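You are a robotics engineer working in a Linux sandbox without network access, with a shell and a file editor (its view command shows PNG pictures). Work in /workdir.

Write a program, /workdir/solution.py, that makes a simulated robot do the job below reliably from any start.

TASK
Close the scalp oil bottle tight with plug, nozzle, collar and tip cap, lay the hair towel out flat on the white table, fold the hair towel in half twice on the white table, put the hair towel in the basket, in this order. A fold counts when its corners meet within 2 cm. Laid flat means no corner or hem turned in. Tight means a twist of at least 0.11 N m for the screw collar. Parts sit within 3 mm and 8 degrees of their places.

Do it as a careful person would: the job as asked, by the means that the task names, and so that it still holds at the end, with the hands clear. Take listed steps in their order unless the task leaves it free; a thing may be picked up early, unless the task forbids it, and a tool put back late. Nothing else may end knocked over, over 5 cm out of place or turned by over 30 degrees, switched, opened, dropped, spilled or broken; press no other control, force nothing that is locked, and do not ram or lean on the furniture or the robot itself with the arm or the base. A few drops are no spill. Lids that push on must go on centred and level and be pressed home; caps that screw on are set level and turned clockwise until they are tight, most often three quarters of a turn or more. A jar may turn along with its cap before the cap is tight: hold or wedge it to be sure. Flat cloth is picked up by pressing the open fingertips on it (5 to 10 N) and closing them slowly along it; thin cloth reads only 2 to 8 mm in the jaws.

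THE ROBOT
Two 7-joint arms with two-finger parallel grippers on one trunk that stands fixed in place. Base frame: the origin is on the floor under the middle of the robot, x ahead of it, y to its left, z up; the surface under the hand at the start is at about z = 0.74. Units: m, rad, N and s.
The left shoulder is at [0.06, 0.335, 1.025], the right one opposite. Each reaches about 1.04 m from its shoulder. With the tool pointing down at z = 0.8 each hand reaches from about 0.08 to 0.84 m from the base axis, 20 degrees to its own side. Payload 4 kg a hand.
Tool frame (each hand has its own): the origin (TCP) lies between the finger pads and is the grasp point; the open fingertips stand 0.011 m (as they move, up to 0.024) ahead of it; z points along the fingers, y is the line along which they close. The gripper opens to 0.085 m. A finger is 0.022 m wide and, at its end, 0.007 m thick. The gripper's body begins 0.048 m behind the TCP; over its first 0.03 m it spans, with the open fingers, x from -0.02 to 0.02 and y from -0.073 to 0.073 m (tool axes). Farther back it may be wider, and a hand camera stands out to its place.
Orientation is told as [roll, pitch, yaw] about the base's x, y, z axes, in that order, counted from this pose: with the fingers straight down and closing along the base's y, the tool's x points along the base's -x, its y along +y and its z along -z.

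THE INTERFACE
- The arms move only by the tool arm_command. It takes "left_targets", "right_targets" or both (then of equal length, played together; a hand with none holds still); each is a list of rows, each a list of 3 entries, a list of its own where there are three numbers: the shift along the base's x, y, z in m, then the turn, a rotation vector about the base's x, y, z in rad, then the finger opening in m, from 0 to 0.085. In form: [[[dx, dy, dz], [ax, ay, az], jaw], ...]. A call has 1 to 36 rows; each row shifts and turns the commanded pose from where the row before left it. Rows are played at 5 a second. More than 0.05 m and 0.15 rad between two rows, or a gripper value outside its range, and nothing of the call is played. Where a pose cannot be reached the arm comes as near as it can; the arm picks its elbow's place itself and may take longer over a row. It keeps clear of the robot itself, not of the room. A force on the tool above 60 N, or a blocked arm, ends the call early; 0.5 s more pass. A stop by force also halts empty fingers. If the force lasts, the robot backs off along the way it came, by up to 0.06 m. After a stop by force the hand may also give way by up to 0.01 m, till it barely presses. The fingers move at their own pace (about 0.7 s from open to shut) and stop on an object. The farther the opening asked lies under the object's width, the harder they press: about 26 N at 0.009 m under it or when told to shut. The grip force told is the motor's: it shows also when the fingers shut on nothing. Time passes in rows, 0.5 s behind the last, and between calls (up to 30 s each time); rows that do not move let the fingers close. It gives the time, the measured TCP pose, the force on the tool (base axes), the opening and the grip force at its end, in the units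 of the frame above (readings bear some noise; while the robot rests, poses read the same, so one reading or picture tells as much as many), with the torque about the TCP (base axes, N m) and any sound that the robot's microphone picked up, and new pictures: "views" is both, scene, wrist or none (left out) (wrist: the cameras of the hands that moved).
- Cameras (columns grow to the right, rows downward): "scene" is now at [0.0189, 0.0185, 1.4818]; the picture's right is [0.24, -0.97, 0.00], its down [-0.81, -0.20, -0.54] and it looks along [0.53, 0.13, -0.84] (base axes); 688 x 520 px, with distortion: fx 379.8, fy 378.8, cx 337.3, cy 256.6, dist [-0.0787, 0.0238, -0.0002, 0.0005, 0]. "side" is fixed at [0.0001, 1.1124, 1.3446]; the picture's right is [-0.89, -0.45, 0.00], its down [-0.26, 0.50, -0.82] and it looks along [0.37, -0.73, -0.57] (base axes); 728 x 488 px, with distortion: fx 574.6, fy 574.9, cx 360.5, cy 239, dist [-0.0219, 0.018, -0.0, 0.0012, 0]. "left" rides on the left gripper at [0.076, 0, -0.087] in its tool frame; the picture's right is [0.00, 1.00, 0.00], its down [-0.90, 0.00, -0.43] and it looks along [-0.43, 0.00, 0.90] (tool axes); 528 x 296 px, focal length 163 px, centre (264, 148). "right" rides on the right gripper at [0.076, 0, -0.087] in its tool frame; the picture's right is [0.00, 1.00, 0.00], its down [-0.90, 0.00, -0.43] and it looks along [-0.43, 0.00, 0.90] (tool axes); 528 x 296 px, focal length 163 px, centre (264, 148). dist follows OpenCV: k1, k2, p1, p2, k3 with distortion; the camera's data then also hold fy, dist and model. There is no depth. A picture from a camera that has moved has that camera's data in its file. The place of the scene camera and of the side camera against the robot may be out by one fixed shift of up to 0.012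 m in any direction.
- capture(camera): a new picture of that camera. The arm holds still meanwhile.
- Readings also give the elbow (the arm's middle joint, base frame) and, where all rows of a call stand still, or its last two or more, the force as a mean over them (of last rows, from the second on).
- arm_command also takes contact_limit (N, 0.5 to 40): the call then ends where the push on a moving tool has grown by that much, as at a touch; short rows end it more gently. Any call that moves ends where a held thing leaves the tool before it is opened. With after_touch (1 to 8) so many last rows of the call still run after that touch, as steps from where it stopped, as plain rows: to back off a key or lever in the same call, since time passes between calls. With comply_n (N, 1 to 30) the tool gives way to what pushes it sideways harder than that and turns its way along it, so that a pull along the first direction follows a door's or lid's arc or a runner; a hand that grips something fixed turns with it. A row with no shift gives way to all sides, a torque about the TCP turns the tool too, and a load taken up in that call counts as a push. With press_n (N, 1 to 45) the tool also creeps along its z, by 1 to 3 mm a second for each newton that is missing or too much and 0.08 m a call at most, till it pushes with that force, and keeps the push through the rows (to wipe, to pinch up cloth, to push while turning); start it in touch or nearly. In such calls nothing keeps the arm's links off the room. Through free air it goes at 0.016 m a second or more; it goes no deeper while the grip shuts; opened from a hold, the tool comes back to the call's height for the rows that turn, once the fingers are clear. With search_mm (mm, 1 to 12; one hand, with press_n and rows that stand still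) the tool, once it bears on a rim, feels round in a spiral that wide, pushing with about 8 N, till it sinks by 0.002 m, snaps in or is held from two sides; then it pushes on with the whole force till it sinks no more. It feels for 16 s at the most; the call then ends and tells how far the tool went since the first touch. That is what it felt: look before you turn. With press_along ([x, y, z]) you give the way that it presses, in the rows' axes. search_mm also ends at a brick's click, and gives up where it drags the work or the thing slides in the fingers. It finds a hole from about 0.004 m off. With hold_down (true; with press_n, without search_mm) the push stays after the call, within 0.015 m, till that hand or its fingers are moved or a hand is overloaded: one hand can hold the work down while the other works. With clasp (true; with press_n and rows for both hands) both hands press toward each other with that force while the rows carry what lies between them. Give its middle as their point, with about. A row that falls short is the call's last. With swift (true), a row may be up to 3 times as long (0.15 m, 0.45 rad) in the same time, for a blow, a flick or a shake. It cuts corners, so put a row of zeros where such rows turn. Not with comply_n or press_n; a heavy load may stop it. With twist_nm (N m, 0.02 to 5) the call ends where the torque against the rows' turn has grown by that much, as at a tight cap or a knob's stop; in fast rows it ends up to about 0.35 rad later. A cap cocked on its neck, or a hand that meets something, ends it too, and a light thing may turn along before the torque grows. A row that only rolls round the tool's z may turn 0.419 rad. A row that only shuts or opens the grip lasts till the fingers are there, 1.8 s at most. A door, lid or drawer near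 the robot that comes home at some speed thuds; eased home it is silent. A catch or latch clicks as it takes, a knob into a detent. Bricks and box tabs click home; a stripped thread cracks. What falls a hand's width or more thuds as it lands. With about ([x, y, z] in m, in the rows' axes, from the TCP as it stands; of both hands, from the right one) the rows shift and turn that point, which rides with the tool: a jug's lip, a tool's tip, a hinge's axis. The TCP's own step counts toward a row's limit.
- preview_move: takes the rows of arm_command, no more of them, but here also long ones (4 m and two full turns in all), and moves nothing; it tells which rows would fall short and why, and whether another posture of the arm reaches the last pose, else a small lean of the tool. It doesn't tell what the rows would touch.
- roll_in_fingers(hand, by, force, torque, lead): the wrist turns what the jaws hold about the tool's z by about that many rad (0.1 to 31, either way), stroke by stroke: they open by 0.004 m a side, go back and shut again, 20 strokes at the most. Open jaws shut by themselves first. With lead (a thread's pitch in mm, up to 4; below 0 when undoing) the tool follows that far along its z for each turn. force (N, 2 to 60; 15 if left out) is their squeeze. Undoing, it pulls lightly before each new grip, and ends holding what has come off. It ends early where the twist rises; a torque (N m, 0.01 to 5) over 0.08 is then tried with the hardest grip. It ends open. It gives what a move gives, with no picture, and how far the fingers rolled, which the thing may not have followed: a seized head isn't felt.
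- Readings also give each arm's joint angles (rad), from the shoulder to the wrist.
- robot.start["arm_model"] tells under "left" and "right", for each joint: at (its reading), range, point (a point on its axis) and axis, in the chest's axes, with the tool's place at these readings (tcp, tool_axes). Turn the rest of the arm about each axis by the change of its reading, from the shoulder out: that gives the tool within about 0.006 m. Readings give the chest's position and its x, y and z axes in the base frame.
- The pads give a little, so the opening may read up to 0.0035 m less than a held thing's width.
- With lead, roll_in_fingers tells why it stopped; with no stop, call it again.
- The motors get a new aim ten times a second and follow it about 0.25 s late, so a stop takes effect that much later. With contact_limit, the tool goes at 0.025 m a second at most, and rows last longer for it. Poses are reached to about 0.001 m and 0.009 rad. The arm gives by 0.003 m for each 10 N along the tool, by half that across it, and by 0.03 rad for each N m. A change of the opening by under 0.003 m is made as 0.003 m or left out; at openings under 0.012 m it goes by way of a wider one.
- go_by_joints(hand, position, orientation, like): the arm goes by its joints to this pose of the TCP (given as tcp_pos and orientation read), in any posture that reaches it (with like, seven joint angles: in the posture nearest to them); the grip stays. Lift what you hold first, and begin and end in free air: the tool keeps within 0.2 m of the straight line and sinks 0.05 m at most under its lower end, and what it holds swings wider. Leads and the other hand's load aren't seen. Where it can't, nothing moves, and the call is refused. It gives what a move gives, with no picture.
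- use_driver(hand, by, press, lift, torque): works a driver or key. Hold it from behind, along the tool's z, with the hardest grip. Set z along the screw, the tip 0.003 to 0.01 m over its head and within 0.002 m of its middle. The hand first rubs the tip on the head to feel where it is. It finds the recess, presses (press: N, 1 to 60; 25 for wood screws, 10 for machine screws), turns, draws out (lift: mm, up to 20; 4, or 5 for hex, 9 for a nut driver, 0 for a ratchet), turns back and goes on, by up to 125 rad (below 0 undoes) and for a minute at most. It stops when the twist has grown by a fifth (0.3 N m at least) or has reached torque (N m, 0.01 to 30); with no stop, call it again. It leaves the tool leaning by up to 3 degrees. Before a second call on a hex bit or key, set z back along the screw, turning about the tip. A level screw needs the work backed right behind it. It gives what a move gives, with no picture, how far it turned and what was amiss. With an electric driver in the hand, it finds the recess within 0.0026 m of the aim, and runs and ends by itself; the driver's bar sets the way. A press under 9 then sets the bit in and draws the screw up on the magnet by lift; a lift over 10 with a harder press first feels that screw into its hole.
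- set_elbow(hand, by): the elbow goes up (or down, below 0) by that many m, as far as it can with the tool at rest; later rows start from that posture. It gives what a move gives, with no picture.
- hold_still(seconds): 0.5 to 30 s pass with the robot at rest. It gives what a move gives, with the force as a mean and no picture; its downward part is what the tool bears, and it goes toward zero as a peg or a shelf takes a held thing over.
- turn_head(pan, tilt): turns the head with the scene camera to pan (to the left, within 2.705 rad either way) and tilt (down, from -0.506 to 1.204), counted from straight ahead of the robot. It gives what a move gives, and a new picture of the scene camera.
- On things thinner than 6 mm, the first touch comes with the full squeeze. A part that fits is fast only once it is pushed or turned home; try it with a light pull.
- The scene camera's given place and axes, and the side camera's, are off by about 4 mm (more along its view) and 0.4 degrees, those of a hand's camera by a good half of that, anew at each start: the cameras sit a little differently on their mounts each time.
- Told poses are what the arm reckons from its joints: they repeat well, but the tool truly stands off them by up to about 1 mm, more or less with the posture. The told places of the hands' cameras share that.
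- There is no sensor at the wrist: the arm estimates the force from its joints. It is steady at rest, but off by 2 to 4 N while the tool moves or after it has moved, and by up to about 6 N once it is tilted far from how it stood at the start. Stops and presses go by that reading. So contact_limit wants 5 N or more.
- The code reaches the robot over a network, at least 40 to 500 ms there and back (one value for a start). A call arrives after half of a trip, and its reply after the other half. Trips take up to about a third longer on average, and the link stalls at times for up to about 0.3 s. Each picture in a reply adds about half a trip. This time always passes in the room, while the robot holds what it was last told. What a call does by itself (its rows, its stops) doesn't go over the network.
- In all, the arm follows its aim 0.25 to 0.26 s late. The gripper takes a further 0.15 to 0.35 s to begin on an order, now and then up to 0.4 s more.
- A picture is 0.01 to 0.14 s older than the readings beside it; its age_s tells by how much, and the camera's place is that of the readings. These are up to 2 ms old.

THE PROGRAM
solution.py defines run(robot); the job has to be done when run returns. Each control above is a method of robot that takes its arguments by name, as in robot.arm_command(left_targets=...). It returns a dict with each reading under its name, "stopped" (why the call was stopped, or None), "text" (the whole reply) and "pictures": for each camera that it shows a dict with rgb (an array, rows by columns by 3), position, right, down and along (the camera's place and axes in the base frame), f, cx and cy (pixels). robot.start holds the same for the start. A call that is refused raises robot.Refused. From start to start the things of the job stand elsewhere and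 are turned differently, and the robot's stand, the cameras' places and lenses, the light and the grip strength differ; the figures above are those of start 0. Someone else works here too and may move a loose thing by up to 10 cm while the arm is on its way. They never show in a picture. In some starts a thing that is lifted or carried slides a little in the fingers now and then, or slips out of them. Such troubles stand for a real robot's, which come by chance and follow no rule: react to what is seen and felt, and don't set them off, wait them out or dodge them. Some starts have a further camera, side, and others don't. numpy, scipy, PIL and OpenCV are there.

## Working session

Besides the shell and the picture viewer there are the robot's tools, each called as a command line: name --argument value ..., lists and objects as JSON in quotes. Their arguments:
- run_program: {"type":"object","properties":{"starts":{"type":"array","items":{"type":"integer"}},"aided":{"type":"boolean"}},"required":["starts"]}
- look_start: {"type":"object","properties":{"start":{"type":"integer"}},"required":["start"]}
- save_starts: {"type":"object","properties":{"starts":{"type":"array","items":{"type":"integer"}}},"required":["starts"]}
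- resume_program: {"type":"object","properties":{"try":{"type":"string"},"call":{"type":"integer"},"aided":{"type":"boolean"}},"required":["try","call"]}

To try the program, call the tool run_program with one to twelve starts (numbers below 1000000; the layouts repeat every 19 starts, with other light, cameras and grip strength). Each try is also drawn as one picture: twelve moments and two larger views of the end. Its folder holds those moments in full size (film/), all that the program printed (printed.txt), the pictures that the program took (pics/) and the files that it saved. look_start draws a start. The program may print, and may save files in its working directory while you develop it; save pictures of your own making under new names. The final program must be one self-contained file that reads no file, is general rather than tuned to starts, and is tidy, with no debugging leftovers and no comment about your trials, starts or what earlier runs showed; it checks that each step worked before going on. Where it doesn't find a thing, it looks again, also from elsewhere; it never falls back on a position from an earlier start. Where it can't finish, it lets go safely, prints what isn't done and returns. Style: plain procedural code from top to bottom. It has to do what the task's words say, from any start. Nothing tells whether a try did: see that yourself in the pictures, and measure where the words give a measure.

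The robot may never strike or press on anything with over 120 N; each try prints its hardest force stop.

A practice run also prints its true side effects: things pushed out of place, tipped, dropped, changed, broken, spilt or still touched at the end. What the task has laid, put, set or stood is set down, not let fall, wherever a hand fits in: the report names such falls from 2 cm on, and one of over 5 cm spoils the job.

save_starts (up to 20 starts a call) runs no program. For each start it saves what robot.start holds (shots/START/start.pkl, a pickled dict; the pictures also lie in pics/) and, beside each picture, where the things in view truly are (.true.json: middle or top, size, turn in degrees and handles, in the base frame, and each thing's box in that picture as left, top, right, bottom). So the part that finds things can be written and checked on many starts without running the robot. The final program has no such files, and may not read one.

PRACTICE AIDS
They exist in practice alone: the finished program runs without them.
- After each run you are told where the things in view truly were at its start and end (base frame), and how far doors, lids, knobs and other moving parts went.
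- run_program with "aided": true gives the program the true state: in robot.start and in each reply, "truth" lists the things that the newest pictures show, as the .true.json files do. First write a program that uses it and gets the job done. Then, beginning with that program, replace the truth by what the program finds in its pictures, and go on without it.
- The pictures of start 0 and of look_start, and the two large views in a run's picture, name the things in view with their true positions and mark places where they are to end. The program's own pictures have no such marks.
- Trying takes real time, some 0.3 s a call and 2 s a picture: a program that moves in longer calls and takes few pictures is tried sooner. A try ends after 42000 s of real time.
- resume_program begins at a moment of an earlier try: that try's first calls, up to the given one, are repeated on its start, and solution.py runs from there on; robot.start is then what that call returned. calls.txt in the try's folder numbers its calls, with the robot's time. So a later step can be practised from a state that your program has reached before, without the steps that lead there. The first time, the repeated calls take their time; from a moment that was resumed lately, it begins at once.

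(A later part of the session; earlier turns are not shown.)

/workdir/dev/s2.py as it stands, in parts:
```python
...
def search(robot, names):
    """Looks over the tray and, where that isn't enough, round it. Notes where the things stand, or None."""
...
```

run_program --starts '[19,20,21,22,23,24,25,26,29,33,34,36]' --aided true

```text
start 19: the program ran to its end; ended at 248 s after 83 calls; force stops 0; side effects: none; picture: runs/036_start19/film.png
truly, at the start (base frame, m): scalp oil bottle middle [0.564, 0.478, 0.794], turned -93.0 degrees; nozzle middle [0.492, 0.452, 0.763], turned -93.0 degrees; drip plug middle [0.496, 0.51, 0.753], turned -93.0 degrees; screw collar middle [0.43, 0.457, 0.753], turned -93.0 degrees; tip cap middle [0.436, 0.513, 0.752], turned -93.0 degrees; hair towel middle [0.529, 0.164, 0.766], its own corners [[0.596, 0.236, 0.743], [0.527, 0.178, 0.743], [0.398, 0.239, 0.743], [0.573, 0.116, 0.783]], 20% lying open; white table top [0.665, 0.172, 0.74], turned 90.0 degrees; towel basket top [0.495, -0.188, 0.744], turned -90.0 degrees; basket middle [0.495, -0.188, 0.762], turned -90.0 degrees; small yellow tray middle [0.504, 0.481, 0.745], turned -93.0 degrees
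truly, at the end (base frame, m): scalp oil bottle middle [0.563, 0.478, 0.794], turned -92.0 degrees; nozzle middle [0.563, 0.478, 0.865], turned -161.0 degrees; drip plug middle [0.563, 0.478, 0.844], turned -161.0 degrees; screw collar middle [0.563, 0.478, 0.843], turned -138.0 degrees; tip cap middle [0.563, 0.478, 0.883], turned -100.0 degrees; hair towel middle [0.529, 0.164, 0.766], its own corners [[0.596, 0.236, 0.743], [0.527, 0.178, 0.743], [0.398, 0.239, 0.743], [0.573, 0.116, 0.783]], 20% lying open; white table top [0.665, 0.172, 0.74], turned 90.0 degrees; towel basket top [0.495, -0.188, 0.744], turned -90.0 degrees; small yellow tray middle [0.504, 0.481, 0.745], turned -93.0 degrees; yellow t-shirt middle [0.722, 0.433, 0.772], its own corners (two of the hem, then the upper outer ends) [[0.801, 0.438, 0.741], [0.729, 0.429, 0.741], [0.673, 0.531, 0.741], [0.777, 0.356, 0.741]], the middle of its top edge [0.638, 0.456, 0.745], 21% lying open; basket middle [0.495, -0.188, 0.762], turned -90.0 degrees; leaflet middle [0.924, 0.412, 0.873], turned -90.0 degrees; mini blender base middle [0.739, -0.103, 0.782], turned -90.0 degrees; brush cushion middle [0.584, -0.547, 0.746], turned -5.0 degrees
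The job is done.

start 20: the program ran to its end; ended at 27 s after 9 calls; force stops 0; side effects: none; picture: runs/036_start20/film.png
truly, at the start (base frame, m): scalp oil bottle middle [0.496, 0.366, 0.794], turned -94.0 degrees; nozzle middle [0.424, 0.341, 0.763], turned -94.0 degrees; drip plug middle [0.428, 0.399, 0.753], turned -94.0 degrees; screw collar middle [0.362, 0.348, 0.753], turned -94.0 degrees; tip cap middle [0.368, 0.403, 0.752], turned -94.0 degrees; hair towel middle [0.529, 0.064, 0.766], its own corners [[0.596, 0.136, 0.743], [0.527, 0.078, 0.743], [0.398, 0.139, 0.743], [0.573, 0.016, 0.783]], 20% lying open; white table top [0.665, 0.072, 0.74], turned 90.0 degrees; towel basket top [0.495, -0.288, 0.744], turned -90.0 degrees; small yellow tray middle [0.436, 0.371, 0.745], turned -94.0 degrees; basket middle [0.495, -0.288, 0.762], turned -90.0 degrees; yellow t-shirt middle [0.722, 0.333, 0.772], its own corners (two of the hem, then the upper outer ends) [[0.801, 0.337, 0.741], [0.729, 0.329, 0.741], [0.673, 0.431, 0.741], [0.777, 0.256, 0.741]], the middle of its top edge [0.638, 0.356, 0.745], 21% lying open
truly, at the end (base frame, m): scalp oil bottle middle [0.496, 0.366, 0.794], turned -94.0 degrees; nozzle middle [0.424, 0.341, 0.763], turned -94.0 degrees; drip plug middle [0.428, 0.399, 0.753], turned -94.0 degrees; screw collar middle [0.362, 0.348, 0.753], turned -94.0 degrees; tip cap middle [0.368, 0.403, 0.752], turned -94.0 degrees; hair towel middle [0.529, 0.064, 0.766], its own corners [[0.596, 0.136, 0.743], [0.527, 0.078, 0.743], [0.398, 0.139, 0.743], [0.573, 0.016, 0.783]], 20% lying open; white table top [0.665, 0.072, 0.74], turned 90.0 degrees; towel basket top [0.495, -0.288, 0.744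], turned -90.0 degrees; yellow t-shirt middle [0.722, 0.333, 0.772], its own corners (two of the hem, then the upper outer ends) [[0.801, 0.337, 0.741], [0.729, 0.329, 0.741], [0.673, 0.431, 0.741], [0.777, 0.256, 0.741]], the middle of its top edge [0.638, 0.356, 0.745], 21% lying open; small yellow tray middle [0.436, 0.371, 0.745], turned -94.0 degrees; leaflet middle [0.924, 0.312, 0.873], turned -90.0 degrees; basket middle [0.495, -0.288, 0.762], turned -90.0 degrees; mini blender base middle [0.739, -0.203, 0.782], turned -90.0 degrees
Not done: close the bottle, lay the towel out flat, fold it twice, put it in the basket.

start 21: the program ran to its end; ended at 283 s after 88 calls; force stops 0; side effects: none; picture: runs/036_start21/film.png
truly, at the start (base frame, m): scalp oil bottle middle [0.469, 0.514, 0.794], turned -94.0 degrees; nozzle middle [0.397, 0.489, 0.763], turned -94.0 degrees; drip plug middle [0.401, 0.547, 0.753], turned -94.0 degrees; screw collar middle [0.336, 0.495, 0.753], turned -94.0 degrees; tip cap middle [0.341, 0.551, 0.752], turned -94.0 degrees; hair towel middle [0.479, 0.214, 0.766], its own corners [[0.546, 0.286, 0.743], [0.477, 0.228, 0.743], [0.348, 0.289, 0.743], [0.523, 0.166, 0.783]], 20% lying open; towel basket top [0.445, -0.138, 0.744], turned -90.0 degrees; small yellow tray middle [0.409, 0.518, 0.745], turned -94.0 degrees; basket middle [0.445, -0.138, 0.762], turned -90.0 degrees; yellow t-shirt middle [0.672, 0.483, 0.772], its own corners (two of the hem, then the upper outer ends) [[0.751, 0.487, 0.741], [0.679, 0.479, 0.741], [0.623, 0.581, 0.741], [0.727, 0.406, 0.741]], the middle of its top edge [0.588, 0.506, 0.745], 21% lying open
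truly, at the end (base frame, m): scalp oil bottle middle [0.468, 0.514, 0.794], turned -96.0 degrees; nozzle middle [0.469, 0.514, 0.865], turned 174.0 degrees; drip plug middle [0.468, 0.514, 0.844], turned 75.0 degrees; screw collar middle [0.468, 0.514, 0.843], turned -162.0 degrees; tip cap middle [0.469, 0.514, 0.883], turned -93.0 degrees; hair towel middle [0.479, 0.214, 0.766], its own corners [[0.546, 0.286, 0.743], [0.477, 0.228, 0.743], [0.348, 0.289, 0.743], [0.523, 0.166, 0.783]], 20% lying open; white table top [0.615, 0.222, 0.74], turned 90.0 degrees; towel basket top [0.445, -0.138, 0.744], turned -90.0 degrees; small yellow tray middle [0.409, 0.518, 0.745], turned -94.0 degrees; yellow t-shirt middle [0.672, 0.483, 0.772], its own corners (two of the hem, then the upper outer ends) [[0.751, 0.487, 0.741], [0.679, 0.479, 0.741], [0.623, 0.581, 0.741], [0.727, 0.406, 0.741]], the middle of its top edge [0.588, 0.506, 0.745], 21% lying open; basket middle [0.445, -0.138, 0.762], turned -90.0 degrees; mini blender base middle [0.689, -0.053, 0.782], turned -90.0 degrees; leaflet middle [0.874, 0.462, 0.873], turned -90.0 degrees; brush cushion middle [0.533, -0.497, 0.746], turned -5.0 degrees
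The job is done.

start 22: the program ran to its end; ended at 292 s after 90 calls; force stops 0; side effects: none; picture: runs/036_start22/film.png
truly, at the start (base frame, m): scalp oil bottle middle [0.544, 0.415, 0.794], turned -101.0 degrees; nozzle middle [0.47, 0.398, 0.763], turned -101.0 degrees; drip plug middle [0.481, 0.455, 0.753], turned -101.0 degrees; screw collar middle [0.409, 0.412, 0.753], turned -101.0 degrees; tip cap middle [0.422, 0.466, 0.752], turned -101.0 degrees; hair towel middle [0.529, 0.114, 0.766], its own corners [[0.596, 0.186, 0.743], [0.527, 0.128, 0.743], [0.398, 0.189, 0.743], [0.573, 0.066, 0.783]], 20% lying open; white table top [0.665, 0.122, 0.74], turned 90.0 degrees; towel basket top [0.495, -0.238, 0.744], turned -90.0 degrees; small yellow tray middle [0.485, 0.426, 0.745], turned -101.0 degrees; basket middle [0.495, -0.238, 0.762], turned -90.0 degrees
truly, at the end (base frame, m): scalp oil bottle middle [0.544, 0.417, 0.794], turned -102.0 degrees; nozzle middle [0.544, 0.417, 0.865], turned -164.0 degrees; drip plug middle [0.544, 0.417, 0.844], turned -162.0 degrees; screw collar middle [0.544, 0.417, 0.843], turned 52.0 degrees; tip cap middle [0.544, 0.417, 0.883], turned -101.0 degrees; hair towel middle [0.529, 0.114, 0.766], its own corners [[0.596, 0.186, 0.743], [0.527, 0.128, 0.743], [0.398, 0.189, 0.743], [0.573, 0.066, 0.783]], 20% lying open; white table top [0.665, 0.122, 0.74], turned 90.0 degrees; towel basket top [0.495, -0.238, 0.744], turned -90.0 degrees; small yellow tray middle [0.485, 0.426, 0.745], turned -101.0 degrees; yellow t-shirt middle [0.722, 0.383, 0.772], its own corners (two of the hem, then the upper outer ends) [[0.801, 0.387, 0.741], [0.729, 0.379, 0.741], [0.673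, 0.481, 0.741], [0.777, 0.306, 0.741]], the middle of its top edge [0.638, 0.406, 0.745], 21% lying open; basket middle [0.495, -0.238, 0.762], turned -90.0 degrees; leaflet middle [0.924, 0.362, 0.873], turned -90.0 degrees; mini blender base middle [0.739, -0.153, 0.782], turned -90.0 degrees; brush cushion middle [0.583, -0.597, 0.746], turned -5.0 degrees
The job is done.

start 23: the program ran to its end; ended at 264 s after 94 calls; force stops 0; side effects: none; picture: runs/036_start23/film.png
truly, at the start (base frame, m): scalp oil bottle middle [0.518, 0.526, 0.794], turned -94.0 degrees; nozzle middle [0.446, 0.501, 0.763], turned -94.0 degrees; drip plug middle [0.451, 0.559, 0.753], turned -94.0 degrees; screw collar middle [0.385, 0.508, 0.753], turned -94.0 degrees; tip cap middle [0.391, 0.564, 0.752], turned -94.0 degrees; hair towel middle [0.529, 0.214, 0.766], its own corners [[0.596, 0.286, 0.743], [0.527, 0.228, 0.743], [0.398, 0.289, 0.743], [0.573, 0.166, 0.783]], 20% lying open; white table top [0.665, 0.222, 0.74], turned 90.0 degrees; towel basket top [0.495, -0.138, 0.744], turned -90.0 degrees; basket middle [0.495, -0.138, 0.762], turned -90.0 degrees; small yellow tray middle [0.459, 0.53, 0.745], turned -94.0 degrees
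truly, at the end (base frame, m): scalp oil bottle middle [0.518, 0.528, 0.794], turned -103.0 degrees; nozzle middle [0.517, 0.529, 0.865], turned -171.0 degrees; drip plug middle [0.518, 0.528, 0.844], turned 15.0 degrees; screw collar middle [0.518, 0.528, 0.843], turned 128.0 degrees; tip cap middle [0.517, 0.529, 0.883], turned -103.0 degrees; hair towel middle [0.529, 0.214, 0.766], its own corners [[0.596, 0.286, 0.743], [0.527, 0.228, 0.743], [0.398, 0.289, 0.743], [0.573, 0.166, 0.783]], 20% lying open; white table top [0.665, 0.222, 0.74], turned 90.0 degrees; towel basket top [0.495, -0.138, 0.744], turned -90.0 degrees; small yellow tray middle [0.459, 0.53, 0.745], turned -94.0 degrees; yellow t-shirt middle [0.722, 0.483, 0.772], its own corners (two of the hem, then the upper outer ends) [[0.801, 0.488, 0.741], [0.729, 0.479, 0.741], [0.673, 0.581, 0.741], [0.777, 0.406, 0.741]], the middle of its top edge [0.638, 0.506, 0.745], 21% lying open; basket middle [0.495, -0.138, 0.762], turned -90.0 degrees; mini blender base middle [0.739, -0.053, 0.782], turned -90.0 degrees; leaflet middle [0.924, 0.462, 0.873], turned -90.0 degrees; brush cushion middle [0.584, -0.497, 0.746], turned -5.0 degrees
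The job is done.

start 24: the program ran to its end; ended at 248 s after 82 calls; force stops 0; side effects: none; picture: runs/036_start24/film.png
truly, at the start (base frame, m): scalp oil bottle middle [0.56, 0.626, 0.794], turned -64.0 degrees; nozzle middle [0.51, 0.569, 0.763], turned -64.0 degrees; drip plug middle [0.485, 0.621, 0.753], turned -64.0 degrees; screw collar middle [0.453, 0.544, 0.753], turned -64.0 degrees; tip cap middle [0.431, 0.595, 0.752], turned -64.0 degrees; hair towel middle [0.579, 0.264, 0.766], its own corners [[0.646, 0.336, 0.743], [0.577, 0.278, 0.743], [0.448, 0.339, 0.743], [0.623, 0.216, 0.783]], 20% lying open; white table top [0.715, 0.272, 0.74], turned 90.0 degrees; towel basket top [0.545, -0.088, 0.744], turned -90.0 degrees; small yellow tray middle [0.506, 0.6, 0.745], turned -64.0 degrees; basket middle [0.545, -0.088, 0.762], turned -90.0 degrees; yellow t-shirt middle [0.772, 0.533, 0.772], its own corners (two of the hem, then the upper outer ends) [[0.851, 0.537, 0.741], [0.779, 0.529, 0.741], [0.723, 0.631, 0.741], [0.827, 0.456, 0.741]], the middle of its top edge [0.688, 0.556, 0.745], 21% lying open
truly, at the end (base frame, m): scalp oil bottle middle [0.56, 0.624, 0.794], turned -63.0 degrees; nozzle middle [0.56, 0.624, 0.865], turned -166.0 degrees; drip plug middle [0.56, 0.624, 0.844], turned -156.0 degrees; screw collar middle [0.56, 0.624, 0.843], turned -132.0 degrees; tip cap middle [0.56, 0.624, 0.883], turned -65.0 degrees; hair towel middle [0.579, 0.264, 0.766], its own corners [[0.646, 0.336, 0.743], [0.577, 0.278, 0.743], [0.448, 0.339, 0.743], [0.623, 0.216, 0.783]], 20% lying open; white table top [0.715, 0.272, 0.74], turned 90.0 degrees; towel basket top [0.545, -0.088, 0.744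], turned -90.0 degrees; small yellow tray middle [0.506, 0.6, 0.745], turned -64.0 degrees; yellow t-shirt middle [0.772, 0.533, 0.772], its own corners (two of the hem, then the upper outer ends) [[0.851, 0.537, 0.741], [0.779, 0.529, 0.741], [0.723, 0.631, 0.741], [0.827, 0.456, 0.741]], the middle of its top edge [0.688, 0.556, 0.745], 21% lying open; basket middle [0.545, -0.088, 0.762], turned -90.0 degrees; leaflet middle [0.974, 0.512, 0.873], turned -90.0 degrees; mini blender base middle [0.789, -0.003, 0.782], turned -90.0 degrees
The job is done.

start 25: the program ran to its end; ended at 222 s after 81 calls; force stops 0; side effects: none; picture: runs/036_start25/film.png
truly, at the start (base frame, m): scalp oil bottle middle [0.557, 0.481, 0.794], turned -91.0 degrees; nozzle middle [0.487, 0.452, 0.763], turned -91.0 degrees; drip plug middle [0.488, 0.51, 0.753], turned -91.0 degrees; screw collar middle [0.425, 0.455, 0.753], turned -91.0 degrees; tip cap middle [0.428, 0.511, 0.752], turned -91.0 degrees; hair towel middle [0.529, 0.164, 0.766], its own corners [[0.596, 0.236, 0.743], [0.527, 0.178, 0.743], [0.398, 0.239, 0.743], [0.573, 0.116, 0.783]], 20% lying open; white table top [0.665, 0.172, 0.74], turned 90.0 degrees; towel basket top [0.495, -0.188, 0.744], turned -90.0 degrees; small yellow tray middle [0.497, 0.482, 0.745], turned -91.0 degrees; basket middle [0.495, -0.188, 0.762], turned -90.0 degrees; yellow t-shirt middle [0.722, 0.433, 0.772], its own corners (two of the hem, then the upper outer ends) [[0.801, 0.438, 0.741], [0.729, 0.429, 0.741], [0.673, 0.531, 0.741], [0.777, 0.356, 0.741]], the middle of its top edge [0.638, 0.456, 0.745], 21% lying open
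truly, at the end (base frame, m): scalp oil bottle middle [0.559, 0.482, 0.794], turned -91.0 degrees; nozzle middle [0.559, 0.482, 0.865], turned -172.0 degrees; drip plug middle [0.559, 0.482, 0.844], turned -161.0 degrees; screw collar middle [0.559, 0.482, 0.843], turned -148.0 degrees; tip cap middle [0.559, 0.482, 0.883], turned -93.0 degrees; hair towel middle [0.529, 0.164, 0.766], its own corners [[0.596, 0.236, 0.743], [0.527, 0.178, 0.743], [0.398, 0.239, 0.743], [0.573, 0.116, 0.783]], 20% lying open; white table top [0.665, 0.172, 0.74], turned 90.0 degrees; towel basket top [0.495, -0.188, 0.744], turned -90.0 degrees; small yellow tray middle [0.497, 0.482, 0.745], turned -91.0 degrees; yellow t-shirt middle [0.722, 0.433, 0.772], its own corners (two of the hem, then the upper outer ends) [[0.801, 0.438, 0.741], [0.729, 0.429, 0.741], [0.673, 0.531, 0.741], [0.777, 0.356, 0.741]], the middle of its top edge [0.638, 0.456, 0.745], 21% lying open; basket middle [0.495, -0.188, 0.762], turned -90.0 degrees; leaflet middle [0.924, 0.412, 0.873], turned -90.0 degrees; mini blender base middle [0.739, -0.103, 0.782], turned -90.0 degrees; brush cushion middle [0.584, -0.547, 0.746], turned -5.0 degrees
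The job is done.

start 26: the program ran to its end; ended at 257 s after 92 calls; force stops 0; side effects: none; picture: runs/036_start26/film.png
truly, at the start (base frame, m): scalp oil bottle middle [0.492, 0.481, 0.794], turned -86.0 degrees; nozzle middle [0.424, 0.446, 0.763], turned -86.0 degrees; drip plug middle [0.42, 0.503, 0.753], turned -86.0 degrees; screw collar middle [0.362, 0.443, 0.753], turned -86.0 degrees; tip cap middle [0.36, 0.499, 0.752], turned -86.0 degrees; hair towel middle [0.479, 0.164, 0.766], its own corners [[0.546, 0.236, 0.743], [0.477, 0.178, 0.743], [0.348, 0.239, 0.743], [0.523, 0.116, 0.783]], 20% lying open; white table top [0.615, 0.172, 0.74], turned 90.0 degrees; towel basket top [0.445, -0.188, 0.744], turned -90.0 degrees; basket middle [0.445, -0.188, 0.762], turned -90.0 degrees; small yellow tray middle [0.432, 0.476, 0.745], turned -86.0 degrees; yellow t-shirt middle [0.672, 0.433, 0.772], its own corners (two of the hem, then the upper outer ends) [[0.751, 0.437, 0.741], [0.679, 0.429, 0.741], [0.623, 0.531, 0.741], [0.727, 0.356, 0.741]], the middle of its top edge [0.588, 0.456, 0.745], 21% lying open; mini blender base middle [0.689, -0.103, 0.782], turned -90.0 degrees
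truly, at the end (base frame, m): scalp oil bottle middle [0.493, 0.482, 0.794], turned -85.0 degrees; nozzle middle [0.494, 0.482, 0.865], turned -155.0 degrees; drip plug middle [0.493, 0.482, 0.844], turned -155.0 degrees; screw collar middle [0.493, 0.482, 0.843], turned -156.0 degrees; tip cap middle [0.494, 0.482, 0.883], turned -89.0 degrees; hair towel middle [0.479, 0.164, 0.766], its own corners [[0.546, 0.236, 0.743], [0.477, 0.178, 0.743], [0.348, 0.239, 0.743], [0.523, 0.116, 0.783]], 20% lying open; white table top [0.615, 0.172, 0.74], turned 90.0 degrees; towel basket top [0.445, -0.188, 0.744], turned -90.0 degrees; small yellow tray middle [0.432, 0.476, 0.745], turned -86.0 degrees; yellow t-shirt middle [0.672, 0.433, 0.772], its own corners (two of the hem, then the upper outer ends) [[0.751, 0.437, 0.741], [0.679, 0.429, 0.741], [0.623, 0.531, 0.741], [0.727, 0.356, 0.741]], the middle of its top edge [0.588, 0.456, 0.745], 21% lying open; basket middle [0.445, -0.188, 0.762], turned -90.0 degrees; mini blender base middle [0.689, -0.103, 0.782], turned -90.0 degrees; leaflet middle [0.874, 0.412, 0.873], turned -90.0 degrees; brush cushion middle [0.533, -0.547, 0.746], turned -5.0 degrees
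The job is done.

start 29: the program ran to its end; ended at 151 s after 60 calls; force stops 0; side effects: none; picture: runs/036_start29/film.png
truly, at the start (base frame, m): scalp oil bottle middle [0.5, 0.528, 0.794], turned -98.0 degrees; nozzle middle [0.427, 0.508, 0.763], turned -98.0 degrees; drip plug middle [0.435, 0.566, 0.753], turned -98.0 degrees; screw collar middle [0.366, 0.519, 0.753], turned -98.0 degrees; tip cap middle [0.375, 0.574, 0.752], turned -98.0 degrees; hair towel middle [0.529, 0.214, 0.766], its own corners [[0.596, 0.286, 0.743], [0.527, 0.228, 0.743], [0.398, 0.289, 0.743], [0.573, 0.166, 0.783]], 20% lying open; white table top [0.665, 0.222, 0.74], turned 90.0 degrees; towel basket top [0.495, -0.138, 0.744], turned -90.0 degrees; basket middle [0.495, -0.138, 0.762], turned -90.0 degrees; small yellow tray middle [0.441, 0.537, 0.745], turned -98.0 degrees; mini blender base middle [0.739, -0.053, 0.782], turned -90.0 degrees
truly, at the end (base frame, m): scalp oil bottle middle [0.376, 0.389, 0.79], turned -99.0 degrees; nozzle middle [0.376, 0.388, 0.861], turned -166.0 degrees; drip plug middle [0.376, 0.389, 0.841], turned 21.0 degrees; screw collar middle [0.455, 0.526, 0.753], turned -91.0 degrees; tip cap middle [0.375, 0.574, 0.752], turned -98.0 degrees; hair towel middle [0.529, 0.214, 0.766], its own corners [[0.596, 0.286, 0.743], [0.527, 0.228, 0.743], [0.398, 0.289, 0.743], [0.573, 0.166, 0.783]], 20% lying open; white table top [0.665, 0.222, 0.74], turned 90.0 degrees; towel basket top [0.495, -0.138, 0.744], turned -90.0 degrees; basket middle [0.495, -0.138, 0.762], turned -90.0 degrees; small yellow tray middle [0.441, 0.537, 0.745], turned -98.0 degrees; mini blender base middle [0.739, -0.053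, 0.782], turned -90.0 degrees; brush cushion middle [0.584, -0.497, 0.746], turned -5.0 degrees
Not done: close the bottle, lay the towel out flat, fold it twice, put it in the basket.

start 33: the program ran to its end; ended at 235 s after 83 calls; force stops 0; side effects: none; picture: runs/036_start33/film.png
truly, at the start (base frame, m): scalp oil bottle middle [0.64, 0.533, 0.794], turned -86.0 degrees; nozzle middle [0.572, 0.497, 0.763], turned -86.0 degrees; drip plug middle [0.568, 0.555, 0.753], turned -86.0 degrees; screw collar middle [0.51, 0.495, 0.753], turned -86.0 degrees; tip cap middle [0.508, 0.551, 0.752], turned -86.0 degrees; hair towel middle [0.629, 0.214, 0.766], its own corners [[0.696, 0.286, 0.743], [0.627, 0.228, 0.743], [0.498, 0.289, 0.743], [0.673, 0.166, 0.783]], 20% lying open; white table top [0.765, 0.222, 0.74], turned 90.0 degrees; towel basket top [0.595, -0.138, 0.744], turned -90.0 degrees; small yellow tray middle [0.58, 0.528, 0.745], turned -86.0 degrees; basket middle [0.595, -0.138, 0.762], turned -90.0 degrees
truly, at the end (base frame, m): scalp oil bottle middle [0.64, 0.532, 0.794], turned -86.0 degrees; nozzle middle [0.64, 0.533, 0.865], turned 179.0 degrees; drip plug middle [0.64, 0.532, 0.844], turned -166.0 degrees; screw collar middle [0.64, 0.532, 0.843], turned -156.0 degrees; tip cap middle [0.64, 0.533, 0.883], turned -91.0 degrees; hair towel middle [0.629, 0.214, 0.766], its own corners [[0.696, 0.286, 0.743], [0.627, 0.228, 0.743], [0.498, 0.289, 0.743], [0.673, 0.166, 0.783]], 20% lying open; white table top [0.765, 0.222, 0.74], turned 90.0 degrees; towel basket top [0.595, -0.138, 0.744], turned -90.0 degrees; small yellow tray middle [0.58, 0.528, 0.745], turned -86.0 degrees; yellow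 t-shirt middle [0.822, 0.483, 0.772], its own corners (two of the hem, then the upper outer ends) [[0.901, 0.487, 0.741], [0.829, 0.479, 0.741], [0.773, 0.581, 0.741], [0.877, 0.406, 0.741]], the middle of its top edge [0.738, 0.506, 0.745], 21% lying open; basket middle [0.595, -0.138, 0.762], turned -90.0 degrees; leaflet middle [1.024, 0.462, 0.873], turned -90.0 degrees
The job is done.

start 34: the program ran to its end; ended at 245 s after 81 calls; force stops 0; side effects: none; picture: runs/036_start34/film.png
truly, at the start (base frame, m): scalp oil bottle middle [0.548, 0.555, 0.794], turned -101.0 degrees; nozzle middle [0.474, 0.54, 0.763], turned -101.0 degrees; drip plug middle [0.485, 0.597, 0.753], turned -101.0 degrees; screw collar middle [0.413, 0.554, 0.753], turned -101.0 degrees; tip cap middle [0.427, 0.609, 0.752], turned -101.0 degrees; hair towel middle [0.529, 0.264, 0.766], its own corners [[0.596, 0.336, 0.743], [0.527, 0.278, 0.743], [0.398, 0.339, 0.743], [0.573, 0.216, 0.783]], 20% lying open; white table top [0.665, 0.272, 0.74], turned 90.0 degrees; towel basket top [0.495, -0.088, 0.744], turned -90.0 degrees; small yellow tray middle [0.49, 0.567, 0.745], turned -101.0 degrees; basket middle [0.495, -0.088, 0.762], turned -90.0 degrees
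truly, at the end (base frame, m): scalp oil bottle middle [0.549, 0.555, 0.794], turned -100.0 degrees; nozzle middle [0.549, 0.555, 0.865], turned -170.0 degrees; drip plug middle [0.549, 0.555, 0.844], turned 110.0 degrees; screw collar middle [0.549, 0.555, 0.843], turned -157.0 degrees; tip cap middle [0.549, 0.555, 0.883], turned -100.0 degrees; hair towel middle [0.529, 0.264, 0.766], its own corners [[0.596, 0.336, 0.743], [0.527, 0.278, 0.743], [0.398, 0.339, 0.743], [0.573, 0.216, 0.783]], 20% lying open; white table top [0.665, 0.272, 0.74], turned 90.0 degrees; towel basket top [0.495, -0.088, 0.744], turned -90.0 degrees; small yellow tray middle [0.49, 0.567, 0.745], turned -101.0 degrees; yellow t-shirt middle [0.722, 0.533, 0.772], its own corners (two of the hem, then the upper outer ends) [[0.801, 0.537, 0.741], [0.729, 0.529, 0.741], [0.673, 0.631, 0.741], [0.777, 0.456, 0.741]], the middle of its top edge [0.638, 0.556, 0.745], 21% lying open; basket middle [0.495, -0.088, 0.762], turned -90.0 degrees; leaflet middle [0.924, 0.512, 0.873], turned -90.0 degrees; mini blender base middle [0.739, -0.003, 0.782], turned -90.0 degrees; brush cushion middle [0.583, -0.447, 0.746], turned -5.0 degrees
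The job is done.

start 36: the program ran to its end; ended at 235 s after 83 calls; force stops 0; side effects: none; picture: runs/036_start36/film.png
truly, at the start (base frame, m): scalp oil bottle middle [0.614, 0.529, 0.794], turned -92.0 degrees; nozzle middle [0.543, 0.501, 0.763], turned -92.0 degrees; drip plug middle [0.544, 0.559, 0.753], turned -92.0 degrees; screw collar middle [0.481, 0.505, 0.753], turned -92.0 degrees; tip cap middle [0.484, 0.561, 0.752], turned -92.0 degrees; hair towel middle [0.629, 0.214, 0.766], its own corners [[0.696, 0.286, 0.743], [0.627, 0.228, 0.743], [0.498, 0.289, 0.743], [0.673, 0.166, 0.783]], 20% lying open; white table top [0.765, 0.222, 0.74], turned 90.0 degrees; towel basket top [0.595, -0.138, 0.744], turned -90.0 degrees; small yellow tray middle [0.554, 0.531, 0.745], turned -92.0 degrees; basket middle [0.595, -0.138, 0.762], turned -90.0 degrees; yellow t-shirt middle [0.822, 0.483, 0.772], its own corners (two of the hem, then the upper outer ends) [[0.901, 0.487, 0.741], [0.829, 0.479, 0.741], [0.773, 0.581, 0.741], [0.877, 0.406, 0.741]], the middle of its top edge [0.738, 0.506, 0.745], 21% lying open
truly, at the end (base frame, m): scalp oil bottle middle [0.612, 0.53, 0.794], turned -90.0 degrees; nozzle middle [0.612, 0.53, 0.865], turned -170.0 degrees; drip plug middle [0.612, 0.53, 0.844], turned 17.0 degrees; screw collar middle [0.612, 0.53, 0.843], turned -170.0 degrees; tip cap middle [0.612, 0.53, 0.883], turned -91.0 degrees; hair towel middle [0.629, 0.214, 0.766], its own corners [[0.696, 0.286, 0.743], [0.627, 0.228, 0.743], [0.498, 0.289, 0.743], [0.673, 0.166, 0.783]], 20% lying open; white table top [0.765, 0.222, 0.74], turned 90.0 degrees; towel basket top [0.595, -0.138, 0.744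], turned -90.0 degrees; small yellow tray middle [0.554, 0.531, 0.745], turned -92.0 degrees; yellow t-shirt middle [0.822, 0.483, 0.772], its own corners (two of the hem, then the upper outer ends) [[0.901, 0.487, 0.741], [0.829, 0.479, 0.741], [0.773, 0.581, 0.741], [0.877, 0.406, 0.741]], the middle of its top edge [0.738, 0.506, 0.745], 21% lying open; basket middle [0.595, -0.138, 0.762], turned -90.0 degrees; leaflet middle [1.024, 0.462, 0.873], turned -90.0 degrees
The job is done.
```

```bash
cd /workdir; cat runs/036_start20/log.txt | cut -c1-300; echo; cat runs/036_start20/printed.txt; cat runs/036_start20/calls.txt | cut -c1-200; echo ------; cut -c1-260 runs/036_start29/log.txt
```

```text
START 9 {} False
   dish (0.22, 0.13) (array([0.43939259, 0.36945621]), np.float64(-0.03490658503988659)) 0.72
   dish (0.31, 0.23) (array([ 0.49147858, -0.28961738]), np.float64(0.0)) 0.65
survey {'left': array([-0.00172992,  0.00177953,  0.00220733]), 'right': array([ 0.00026923, -0.00160818,  0.00011516])} 0.30947857894885356 [0.55947858 0.03738262] (array([0.43939259, 0.36945621]), np.float64(-0.03490658503988659)) (array([ 0.49147858, -0.28961738]), np.float64(0.0)) [('scalp oil b
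   round 0.042 0.61 [0.5034 0.3385]
   round 0.011 0.78 [0.4284 0.4005]
   round 0.017 1.0 [0.4264 0.3425]
   round 0.03 0.98 [0.3654 0.3485]
   round 0.014 0.6 [0.3704 0.4055]
   round 0.042 0.55 [0.5184 0.3845]
   round 0.042 0.68 [0.6174 0.3645]
   round 0.042 0.65 [0.6614 0.3995]
   round 0.042 0.67 [0.5614 0.4025]
   round 0.042 0.55 [0.4904 0.4075]
BOTTLE False 23.5

Not done: close the bottle, lay the towel out flat, fold it twice, put it in the basket.
1 6.1 s arm_command
2 11.1 s arm_command
3 15.7 s arm_command
4 17.6 s arm_command
5 19.6 s arm_command
6 21.6 s arm_command
7 23.5 s arm_command
8 25.2 s arm_command
9 26.8 s arm_command
------
START 15 {} False
straightened t 7.6 r 21 l [0.4997, 0.2799, 1.1603, -3.138, -0.001, -0.0] F [-2.2, 1.2, 0.0] w 0.0853 0.0
   dish (0.22, 0.13) (array([0.43801072, 0.53678037]), np.float64(-0.17453292519943295)) 0.71
   dish (0.31, 0.23) (array([ 0.49845485, -0.14162409]), np.float64(-0.03490658503988659)) 0.84
survey {'left': array([ 0.00189064, -0.00121356,  0.00108249]), 'right': array([ 2.72847770e-03,  8.55933464e-05, -3.72167343e-03])} 0.3056737985487963 [0.5556738  0.18537591] (array([0.43801072, 0.53678037]), np.float64(-0.17453292519943295)) (array([ 0.49845
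   round 0.042 0.77 [0.499  0.5298]
   round 0.011 0.72 [0.434  0.5658]
   round 0.017 1.0 [0.427  0.5078]
   round 0.03 0.98 [0.366  0.5188]
   round 0.014 0.78 [0.375  0.5728]
   round 0.042 0.83 [0.499  0.5278]
measured bottle 23.6 [0.4999 0.5276] share 0.57 None ('err', [-0.1, -0.4], 'z', 0.794)
gripped bottle t 28.6 r 86 l [0.5005, 0.5281, 0.806, -5.1212, 0.0046, -0.002] F [-4.1, 0.1, 2.5] w 0.04 36.9
STOP 35.1 stopped in row 3 (left hand): the force on the tool changed by as much as was asked; the commanded pose now lies on the row's line, as far along as the tool got stopped in row 3 (left hand): the force on the tool changed by as much as was asked; the 
   round 0.042 0.77 [0.3747 0.3884]
measured bottle 39.4 [0.375 0.388] share 0.49 None ('err', [0.0, -1.0], 'z', 0.79)
   round 0.042 0.77 [0.375 0.388]
measured bottle 46.9 [0.375  0.3875] share 0.53 None ('err', [-0.0, -1.5], 'z', 0.79)
holding t 51.1 r 175 r [0.3728, 0.3823, 0.788, -1.9836, 1.3588, -0.5941] F [-0.1, 0.8, 0.3] w 0.0396 38.6
measured top bottle 51.9 [0.3754 0.3878] share 0.48 1.0 ('err', [-0.6, -1.2], 'z', 0.79)
   round 0.011 0.91 [0.434  0.5648]
measured plug 59.8 [0.4337 0.5649] share 0.84 None ('err', [-1.3, -1.1], 'z', 0.753)
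gripped plug t 63.6 r 235 l [0.4334, 0.5652, 0.7798, -0.927, -0.004, -0.003] F [-2.0, -0.3, 3.4] w 0.0112 38.8
STOP 76.4 stopped in row 5 (left hand): the force on the tool changed by as much as was asked; the commanded pose now lies on the row's line, as far along as the tool got stopped in row 5 (left hand): the force on the tool changed by as much as was asked; the 
touch 5.3 t 76.4 r 302 l [0.3751, 0.3886, 0.8712, -5.1242, -0.0039, -0.0015] F [-0.9, 1.1, -2.0] w 0.0112 38.0 stopped in row 5 (left hand): the force on the tool changed by as much as was asked; the commanded pose now lies on the row's line, as far along as t
light 2.6 t 77.6 r 308 l [0.3757, 0.3886, 0.8685, -5.1262, -0.002, -0.0046] F [-1.6, 1.9, 6.3] w 0.0112 38.7
SOUND 79.8 heard: snap
pressed 0.6 t 79.8 r 324 l [0.3757, 0.3887, 0.8665, -5.1262, -0.0001, -0.0076] F [-6.5, 3.1, 26.6] w 0.0112 38.2 heard: snap
SHORT 82.9 left [0.376, 0.389, 0.93, -5.126, 0.0, -0.0] [-0.001, -0.001, -0.01, -0.002, -0.003, 0.006] [-0.44, 0.223, -0.302, 2.077, 0.086, 0.859, 2.077]
measured top plug 84.4 [0.3753 0.3881] share 0.74 1.0 ('err', [-0.7, -0.9], 'z', 0.841)
   round 0.017 1.0 [0.426  0.5068]
measured nozzle 87.7 [0.4266 0.5073] share 0.87 None ('err', [-0.4, -0.7], 'z', 0.763)
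gripped nozzle t 92.0 r 390 l [0.4263, 0.5073, 0.7711, -3.9272, -0.0035, -0.0007] F [-2.0, -0.6, 1.2] w 0.0168 38.1
touch -0.7 t 99.7 r 439 l [0.3756, 0.3875, 0.869, -5.1222, 0.0016, -0.0039] F [-2.4, 0.4, 5.7] w 0.0168 39.1
light -0.7 t 100.9 r 450 l [0.3757, 0.3875, 0.869, -5.1222, 0.002, -0.003] F [-2.8, 0.3, 8.1] w 0.0168 38.9
measured top nozzle 105.4 [0.376  0.3873] share 0.88 1.0 ('err', [0.0, -0.7], 'z', 0.861)
   round 0.03 0.96 [0.365  0.5178]
measured collar 112.2 [0.3648 0.518 ] share 0.66 None ('err', [-1.2, -1.0], 'z', 0.753)
gripped collar t 116.3 r 541 l [0.3647, 0.5179, 0.7749, -1.719, -0.0031, -0.0005] F [-3.0, -0.8, 0.0] w 0.0 28.5
   round 0.03 0.86 [0.2958 0.453 ]
   round 0.03 0.78 [0.1958 0.442 ]
   round 0.03 0.53 [0.1598 0.422 ]
   round 0.03 0.53 [0.1488 0.391 ]
SHORT 140.5 left [0.179, 0.461, 0.822, -5.124, 0.0, 0.0] [-0.0, 0.0, 0.046, -0.007, -0.002, 0.004] [-2.073, 0.415, -1.553, 2.532, 0.66, 0.719, 1.983] left hand out of reach, approached as far as the arm can: row 6 (row 6: joint 4 at its end (1 is at the should
   round 0.03 0.53 [0.1488 0.339 ]
BOTTLE False 147.4
```

```bash
cd /workdir; for s in 19 21 22 23 24 25 26 33 34 36; do echo "== $s $(head -1 runs/036_start$s/log.txt | cut -c1-150)"; grep -E "^(measured|touch|light|search|pressed|thumb|rolled|SHORT|STOP|gripped|holding|BOTTLE|straight)" runs/036_start$s/log.txt | python3 -c "
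import sys,re
out=[]
for l in sys.stdin:
    w=l.split()
    if w[0]=='measured':
        m=re.search(r'measured (.*?) [\d.]+ \[.*share (\S+) (\S+) (?:\(.err., (\[.*?\]))?',l); out.append('%s:%s/%s%s'%(m.group(1),m.group(2),m.group(3)[:4].replace('None',''),(m.group(4) or '').replace(' ','')))
    elif w[0] in('touch','light','search','pressed','thumb','rolled'): out.append(w[0][0:2]+w[1]+('*' if 'snap' in l else '')+('T' if 'rose to' in l else ''))
    elif w[0] in('gripped','holding'): out.append('w'+re.search(r' w (\S+)',l).group(1)[3:])
    elif w[0]=='STOP':
        if 'changed by as much' not in l: out.append('STOP:'+l[5:120])
    elif w[0]=='SHORT':
        m=re.findall(r'\[.*?\]',l); out.append('SH'+m[1].replace(' ','').replace('0.','.')[:22])
    else: out.append(l.strip()[:30])
print(' '.join(out))"; done
```

```text
== 19 START 5 {} False
bottle:0.61/[-1.1,-1.2] w403 bottle:0.5/[-1.0,-1.1] bottle:0.49/[-0.4,-0.6] w4 top bottle:0.46/0.95[-1.8,-1.9] plug:0.84/[-1.3,-1.5] w111 to8.6 li8.3 se6.7 pr2.0* SH[-.001,.0,-.009,.002,. top plug:0.68/1.0[-0.7,-1.3] nozzle:0.72/[-0.1,-1.8] w166 to-0.4 li-0.5 top nozzle:0.84/1.0[-1.5,-1.4] collar:0.5/[-0.9,-1.5] w3 to5.9 li5.8 STOP:197.9 the twist at the wrist rose to the torque asked for fingers rolled: 12.531 strokes: 7 stopped: the twist at t ro1.8T top collar:0.65/1.0[-0.6,-1.6] cap:0.85/[-1.6,-1.0] w133 to3.3 li3.1 pr1.6* SH[-.001,-.0,-.011,.0,-. top cap:0.75/1.0[-1.1,-1.1] closed bottle:0.48/[-0.2,-1.0] w296 BOTTLE True 247.7
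== 21 START 15 {} False
bottle:0.82/[0.5,-0.1] w404 bottle:0.67/[0.7,-0.1] bottle:0.75/[0.9,-0.1] w4 top bottle:0.69/1.0[0.3,-0.3] plug:0.92/[0.2,-0.5] w plug:0.94/[0.7,-0.1] w116 to7.2 li6.7 pr2.4* SH[-.0,-.0,-.006,.0,-.00 top plug:0.88/1.0[-0.1,-0.3] nozzle:0.73/[0.8,-0.3] w164 to1.2 li1.1 top nozzle:0.93/1.0[0.1,-0.4] collar:0.64/[-0.4,-0.3] w296 to6.9 li6.9 STOP:223.4 the twist at the wrist rose to the torque asked for fingers rolled: 12.235 strokes: 7 stopped: the twist at t ro0.8T top collar:0.81/1.0[-0.2,-0.9] cap:0.94/[0.3,-1.0] w128 to0.6 li0.5 pr-1.3* SH[-.001,.001,-.008,.0,. top cap:0.78/1.0[-0.3,-0.8] closed bottle:0.72/[-0.1,-0.4] w296 BOTTLE True 282.9
== 22 START 13 {'plug': array([ 0.00214891, -0.00047136]), 'nozzle': array([0.00155769, 0.00155357]), 'collar': array([-0.00046566,  0.00215015]), 'cap': ar
bottle:0.7/[0.2,1.2] w403 bottle:0.67/[0.4,1.0] bottle:0.66/[0.2,0.8] w4 top bottle:0.63/1.0[0.4,1.0] plug:0.9/[-1.2,1.4] w157 plug:0.91/[-0.1,1.1] w112 to9.2 li9.2 se5.8 pr0.6* SH[.004,.004,-.009,.009, top plug:0.83/1.0[0.4,0.7] nozzle:0.84/[-0.6,1.8] w166 to9.2 li9.2 STOP:131.8 stopped in row 4 (left hand): it sank and bears again, or is held from two sides; the commanded pose is now t se1.0 top nozzle:0.93/1.0[-0.0,1.2] collar:0.83/[-0.8,0.8] w294 to15.5 li15.5 STOP:169.8 stopped in row 4 (left hand): it sank and bears again, or is held from two sides; the commanded pose is now t se6.5 STOP:238.3 the twist at the wrist rose to the torque asked for fingers rolled: 12.235 strokes: 7 stopped: the twist at t ro1.2T top collar:0.79/1.0[0.7,1.5] cap:0.89/[0.4,1.3] w128 to1.6 li1.4 pr-0.0* SH[-.002,.001,-.01,-.0,- top cap:0.82/1.0[0.2,1.0] closed bottle:0.77/[0.1,1.5] w291 BOTTLE True 291.4
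== 23 START 15 {} False
bottle:0.71/[1.0,-0.2] w409 bottle:0.58/[0.1,-0.1] bottle:0.55/[0.6,-0.2] w405 top bottle:0.59/1.0[0.1,-0.9] plug:0.83/[-0.5,0.0] w112 to10.1 li8.9 se6.6 pr2.3* SH[-.002,-.004,-.011,-.0 top plug:0.83/1.0[0.9,-0.0] nozzle:0.62/[0.8,-0.0] w167 to-0.1 li-0.2 top nozzle:0.9/1.0[-0.3,-0.7] collar:0.71/[0.1,-0.3] w3 to6.2 li6.1 STOP:204.8 the twist at the wrist rose to the torque asked for fingers rolled: 12.462 strokes: 7 stopped: the twist at t ro1.8T top collar:0.63/1.0[1.2,-0.5] cap:0.88/[0.8,-1.1] w131 to3.3 li3.1 pr1.3* SH[-.001,.0,-.011,-.0,-. top cap:0.86/1.0[0.6,-0.4] closed bottle:0.67/[0.0,-0.8] w296 SH[.003,.002,.012,-.0,.0 closed bottle:0.72/[1.3,-1.0] w3 BOTTLE True 264.0
== 24 START 9 {} False
bottle:0.84/[0.2,1.3] w404 bottle:0.71/[0.4,1.4] bottle:0.82/[0.1,1.6] w4 top bottle:0.79/1.0[0.5,1.6] plug:0.95/[-0.1,0.5] w112 to6.0 li5.6 pr0.3* SH[.0,-.0,-.011,.0,-.004 top plug:0.91/1.0[-0.3,1.9] nozzle:0.89/[0.1,-0.2] w168 to-0.2 li-0.2 top nozzle:0.92/1.0[0.0,1.0] collar:0.68/[0.3,0.0] w293 to6.3 li6.2 STOP:192.0 the twist at the wrist rose to the torque asked for fingers rolled: 12.479 strokes: 7 stopped: the twist at t ro1.6T top collar:0.83/1.0[-0.2,0.9] cap:0.96/[0.6,1.1] w132 to1.1 li0.8 pr-0.3* SH[-.001,-.0,-.012,.0,.0 top cap:0.92/1.0[0.3,1.4] closed bottle:0.85/[0.5,0.8] w293 BOTTLE True 248.1
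== 25 START 17 {} False
bottle:0.53/[0.2,-0.1] w4 bottle:0.58/[0.0,-0.3] bottle:0.6/[-0.2,0.0] w395 top bottle:0.44/1.0[-0.7,0.2] plug:0.84/[0.1,0.8] w112 to6.0 li5.0 pr0.8* SH[-.002,-.001,-.009,.0, top plug:0.73/1.0[-1.5,-0.8] nozzle:0.83/[0.0,0.9] w168 to-0.5 li-0.5 top nozzle:0.89/1.0[-0.2,-0.5] collar:0.48/[-0.1,0.3] w3 to7.0 li7.0 STOP:175.8 the twist at the wrist rose to the torque asked for fingers rolled: 12.13 strokes: 7 stopped: the twist at th ro2.1T top collar:0.69/1.0[-0.5,-0.1] cap:0.87/[-0.6,-0.1] w132 to1.2 li1.1 pr-1.2* SH[-.003,-.0,-.009,.0,-. top cap:0.84/1.0[-0.4,-0.0] closed bottle:0.7/[-0.1,-0.2] w3 BOTTLE True 221.9
== 26 START 18 {} True
straightened t 7.9 r 22 l [0.5 bottle:0.48/[-0.7,-1.4] w403 bottle:0.53/[0.1,-1.5] bottle:0.54/[0.1,-1.5] w403 top bottle:0.52/1.0[-0.4,-1.3] plug:0.83/[-0.1,-0.5] w112 to7.4 li7.0 pr0.4* SH[-.001,-.001,-.009,.00 th-0.6 SH[-.001,-.0,-.017,.005, top plug:0.75/1.0[-0.5,-1.3] nozzle:0.78/[0.1,-1.1] w166 to0.2 li0.2 top nozzle:0.86/1.0[-0.5,-1.2] collar:0.58/[0.4,-0.9] w291 to3.5 li3.5 STOP:198.8 the twist at the wrist rose to the torque asked for fingers rolled: 12.497 strokes: 7 stopped: the twist at t ro-1.2T top collar:0.73/1.0[-0.7,-1.2] cap:0.81/[-0.3,-0.8] w131 to0.5 li0.1 pr-1.8* SH[-.002,.001,-.009,.0,- th-1.4 SH[-.003,.001,-.015,-.00 top cap:0.84/1.0[-0.9,-1.3] closed bottle:0.63/[-0.2,-0.8] w291 BOTTLE True 256.9
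== 33 START 4 {'plug': array([-0.00216631, -0.00038352]), 'nozzle': array([-0.00084774, -0.00203011]), 'collar': array([ 0.00125024, -0.00181022]), 'cap': a
bottle:0.7/[0.3,-0.5] w401 bottle:0.64/[0.6,0.3] bottle:0.66/[0.7,0.3] w401 top bottle:0.58/1.0[0.6,0.0] plug:0.9/[0.3,0.6] w112 to7.4 li5.6 pr0.2* SH[-.001,.0,-.01,-.002,- top plug:0.85/1.0[1.1,0.0] nozzle:0.83/[0.6,0.8] w167 to-0.3 li-0.3 top nozzle:0.9/1.0[0.2,0.2] collar:0.59/[0.8,0.4] w296 to15.6 li15.6 STOP:113.8 stopped in row 4 (left hand): it sank and bears again, or is held from two sides; the commanded pose is now t se6.3 STOP:184.1 the twist at the wrist rose to the torque asked for fingers rolled: 12.497 strokes: 7 stopped: the twist at t ro0.3T top collar:0.74/1.0[0.9,0.4] cap:0.92/[1.5,-0.0] w133 to1.6 li1.4 pr-0.1* SH[-.002,-.001,-.01,.0,- top cap:0.73/1.0[1.2,0.5] closed bottle:0.75/[1.2,-0.1] w296 BOTTLE True 234.7
== 34 START 15 {} False
bottle:0.56/[-0.6,0.3] w396 bottle:0.59/[-1.0,-0.0] bottle:0.66/[-1.0,0.1] w396 top bottle:0.53/1.0[-0.9,-0.2] plug:0.86/[-0.3,-0.1] w116 to6.2 li5.5 pr0.4* SH[-.001,.001,-.009,-.00 top plug:0.67/1.0[-1.3,0.5] nozzle:0.82/[-0.9,-0.2] w168 to0.1 li0.0 top nozzle:0.82/1.0[-0.4,-0.2] collar:0.66/[-0.2,0.2] w292 to3.4 li3.3 STOP:191.7 the twist at the wrist rose to the torque asked for fingers rolled: 12.165 strokes: 7 stopped: the twist at t ro-0.8T top collar:0.68/1.0[-0.3,-0.5] cap:0.86/[-1.3,-0.3] w132 to1.9 li1.7 pr0.1* SH[-.001,-.001,-.01,.0,- top cap:0.84/1.0[-0.6,0.2] closed bottle:0.68/[-1.0,-0.0] w288 BOTTLE True 244.9
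== 36 START 17 {} False
bottle:0.74/[0.0,-0.3] w405 bottle:0.57/[0.2,-0.5] bottle:0.56/[0.3,-0.5] w4 top bottle:0.61/0.95[-0.2,-0.5] plug:0.86/[0.1,-0.8] w112 to6.8 li6.6 pr0.0* SH[-.001,-.001,-.011,-.0 top plug:0.85/1.0[0.4,-0.8] nozzle:0.79/[-0.1,0.2] w168 to0.5 li0.5 top nozzle:0.9/1.0[0.8,-1.1] collar:0.55/[0.2,-0.3] w295 to7.2 li7.1 STOP:188.3 the twist at the wrist rose to the torque asked for fingers rolled: 12.497 strokes: 7 stopped: the twist at t ro2.9T top collar:0.75/1.0[0.8,-0.3] cap:0.93/[1.0,-0.9] w132 to1.0 li0.7 pr-0.6* SH[-.002,-.0,-.011,-.001 top cap:0.68/1.0[0.1,-0.6] closed bottle:0.73/[0.9,-0.9] w295 BOTTLE True 235.3
```

```bash
cd /workdir; ls runs/036_start20/pics; python3 tools/mont.py runs/036_start20/pics/003_left.png runs/036_start20/pics/004_left.png runs/036_start19/pics/003_left.png runs/036_start25/pics/003_left.png -c 2 -s 1.5 2>&1 | tail -2; cat tools/mont.py
```

```text
000_left.json
000_left.png
000_right.json
000_right.png
000_scene.json
000_scene.png
000_side.json
000_side.png
001_left.json
001_left.png
001_right.json
001_right.png
003_left.json
003_left.png
004_left.json
004_left.png
006_left.json
006_left.png
007_left.json
007_left.png
008_left.json
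008_left.png
010_left.json
010_left.png
import cv2,sys,numpy as np,argparse
a=argparse.ArgumentParser(); a.add_argument('files',nargs='+'); a.add_argument('-c',type=int,default=3); a.add_argument('-s',type=float,default=1); a.add_argument('-x',default=None); a.add_argument('-o',default='v/a.png')
a=a.parse_args()
ims=[]
for f in a.files:
    im=cv2.imread(f)
    if a.x:
        l,t,r,b=map(int,a.x.split(',')); im=im[t:b,l:r]
    im=cv2.resize(im,None,fx=a.s,fy=a.s,interpolation=cv2.INTER_CUBIC if a.s>1 else cv2.INTER_AREA)
    p=f.split('/'); cv2.putText(im,(p[1] if len(p)>2 else '')+' '+p[-1][:-4],(3,12),0,0.42,(0,0,255),1)
    ims.append(im)
H=max(i.shape[0] for i in ims); W=max(i.shape[1] for i in ims)
ims=[cv2.copyMakeBorder(i,0,H-i.shape[0],0,W-i.shape[1],0) for i in ims]
c=min(a.c,len(ims))
while len(ims)%c: ims.append(ims[0]*0)
cv2.imwrite(a.o,np.vstack([np.hstack(ims[j:j+c]) for j in range(0,len(ims),c)]))
```

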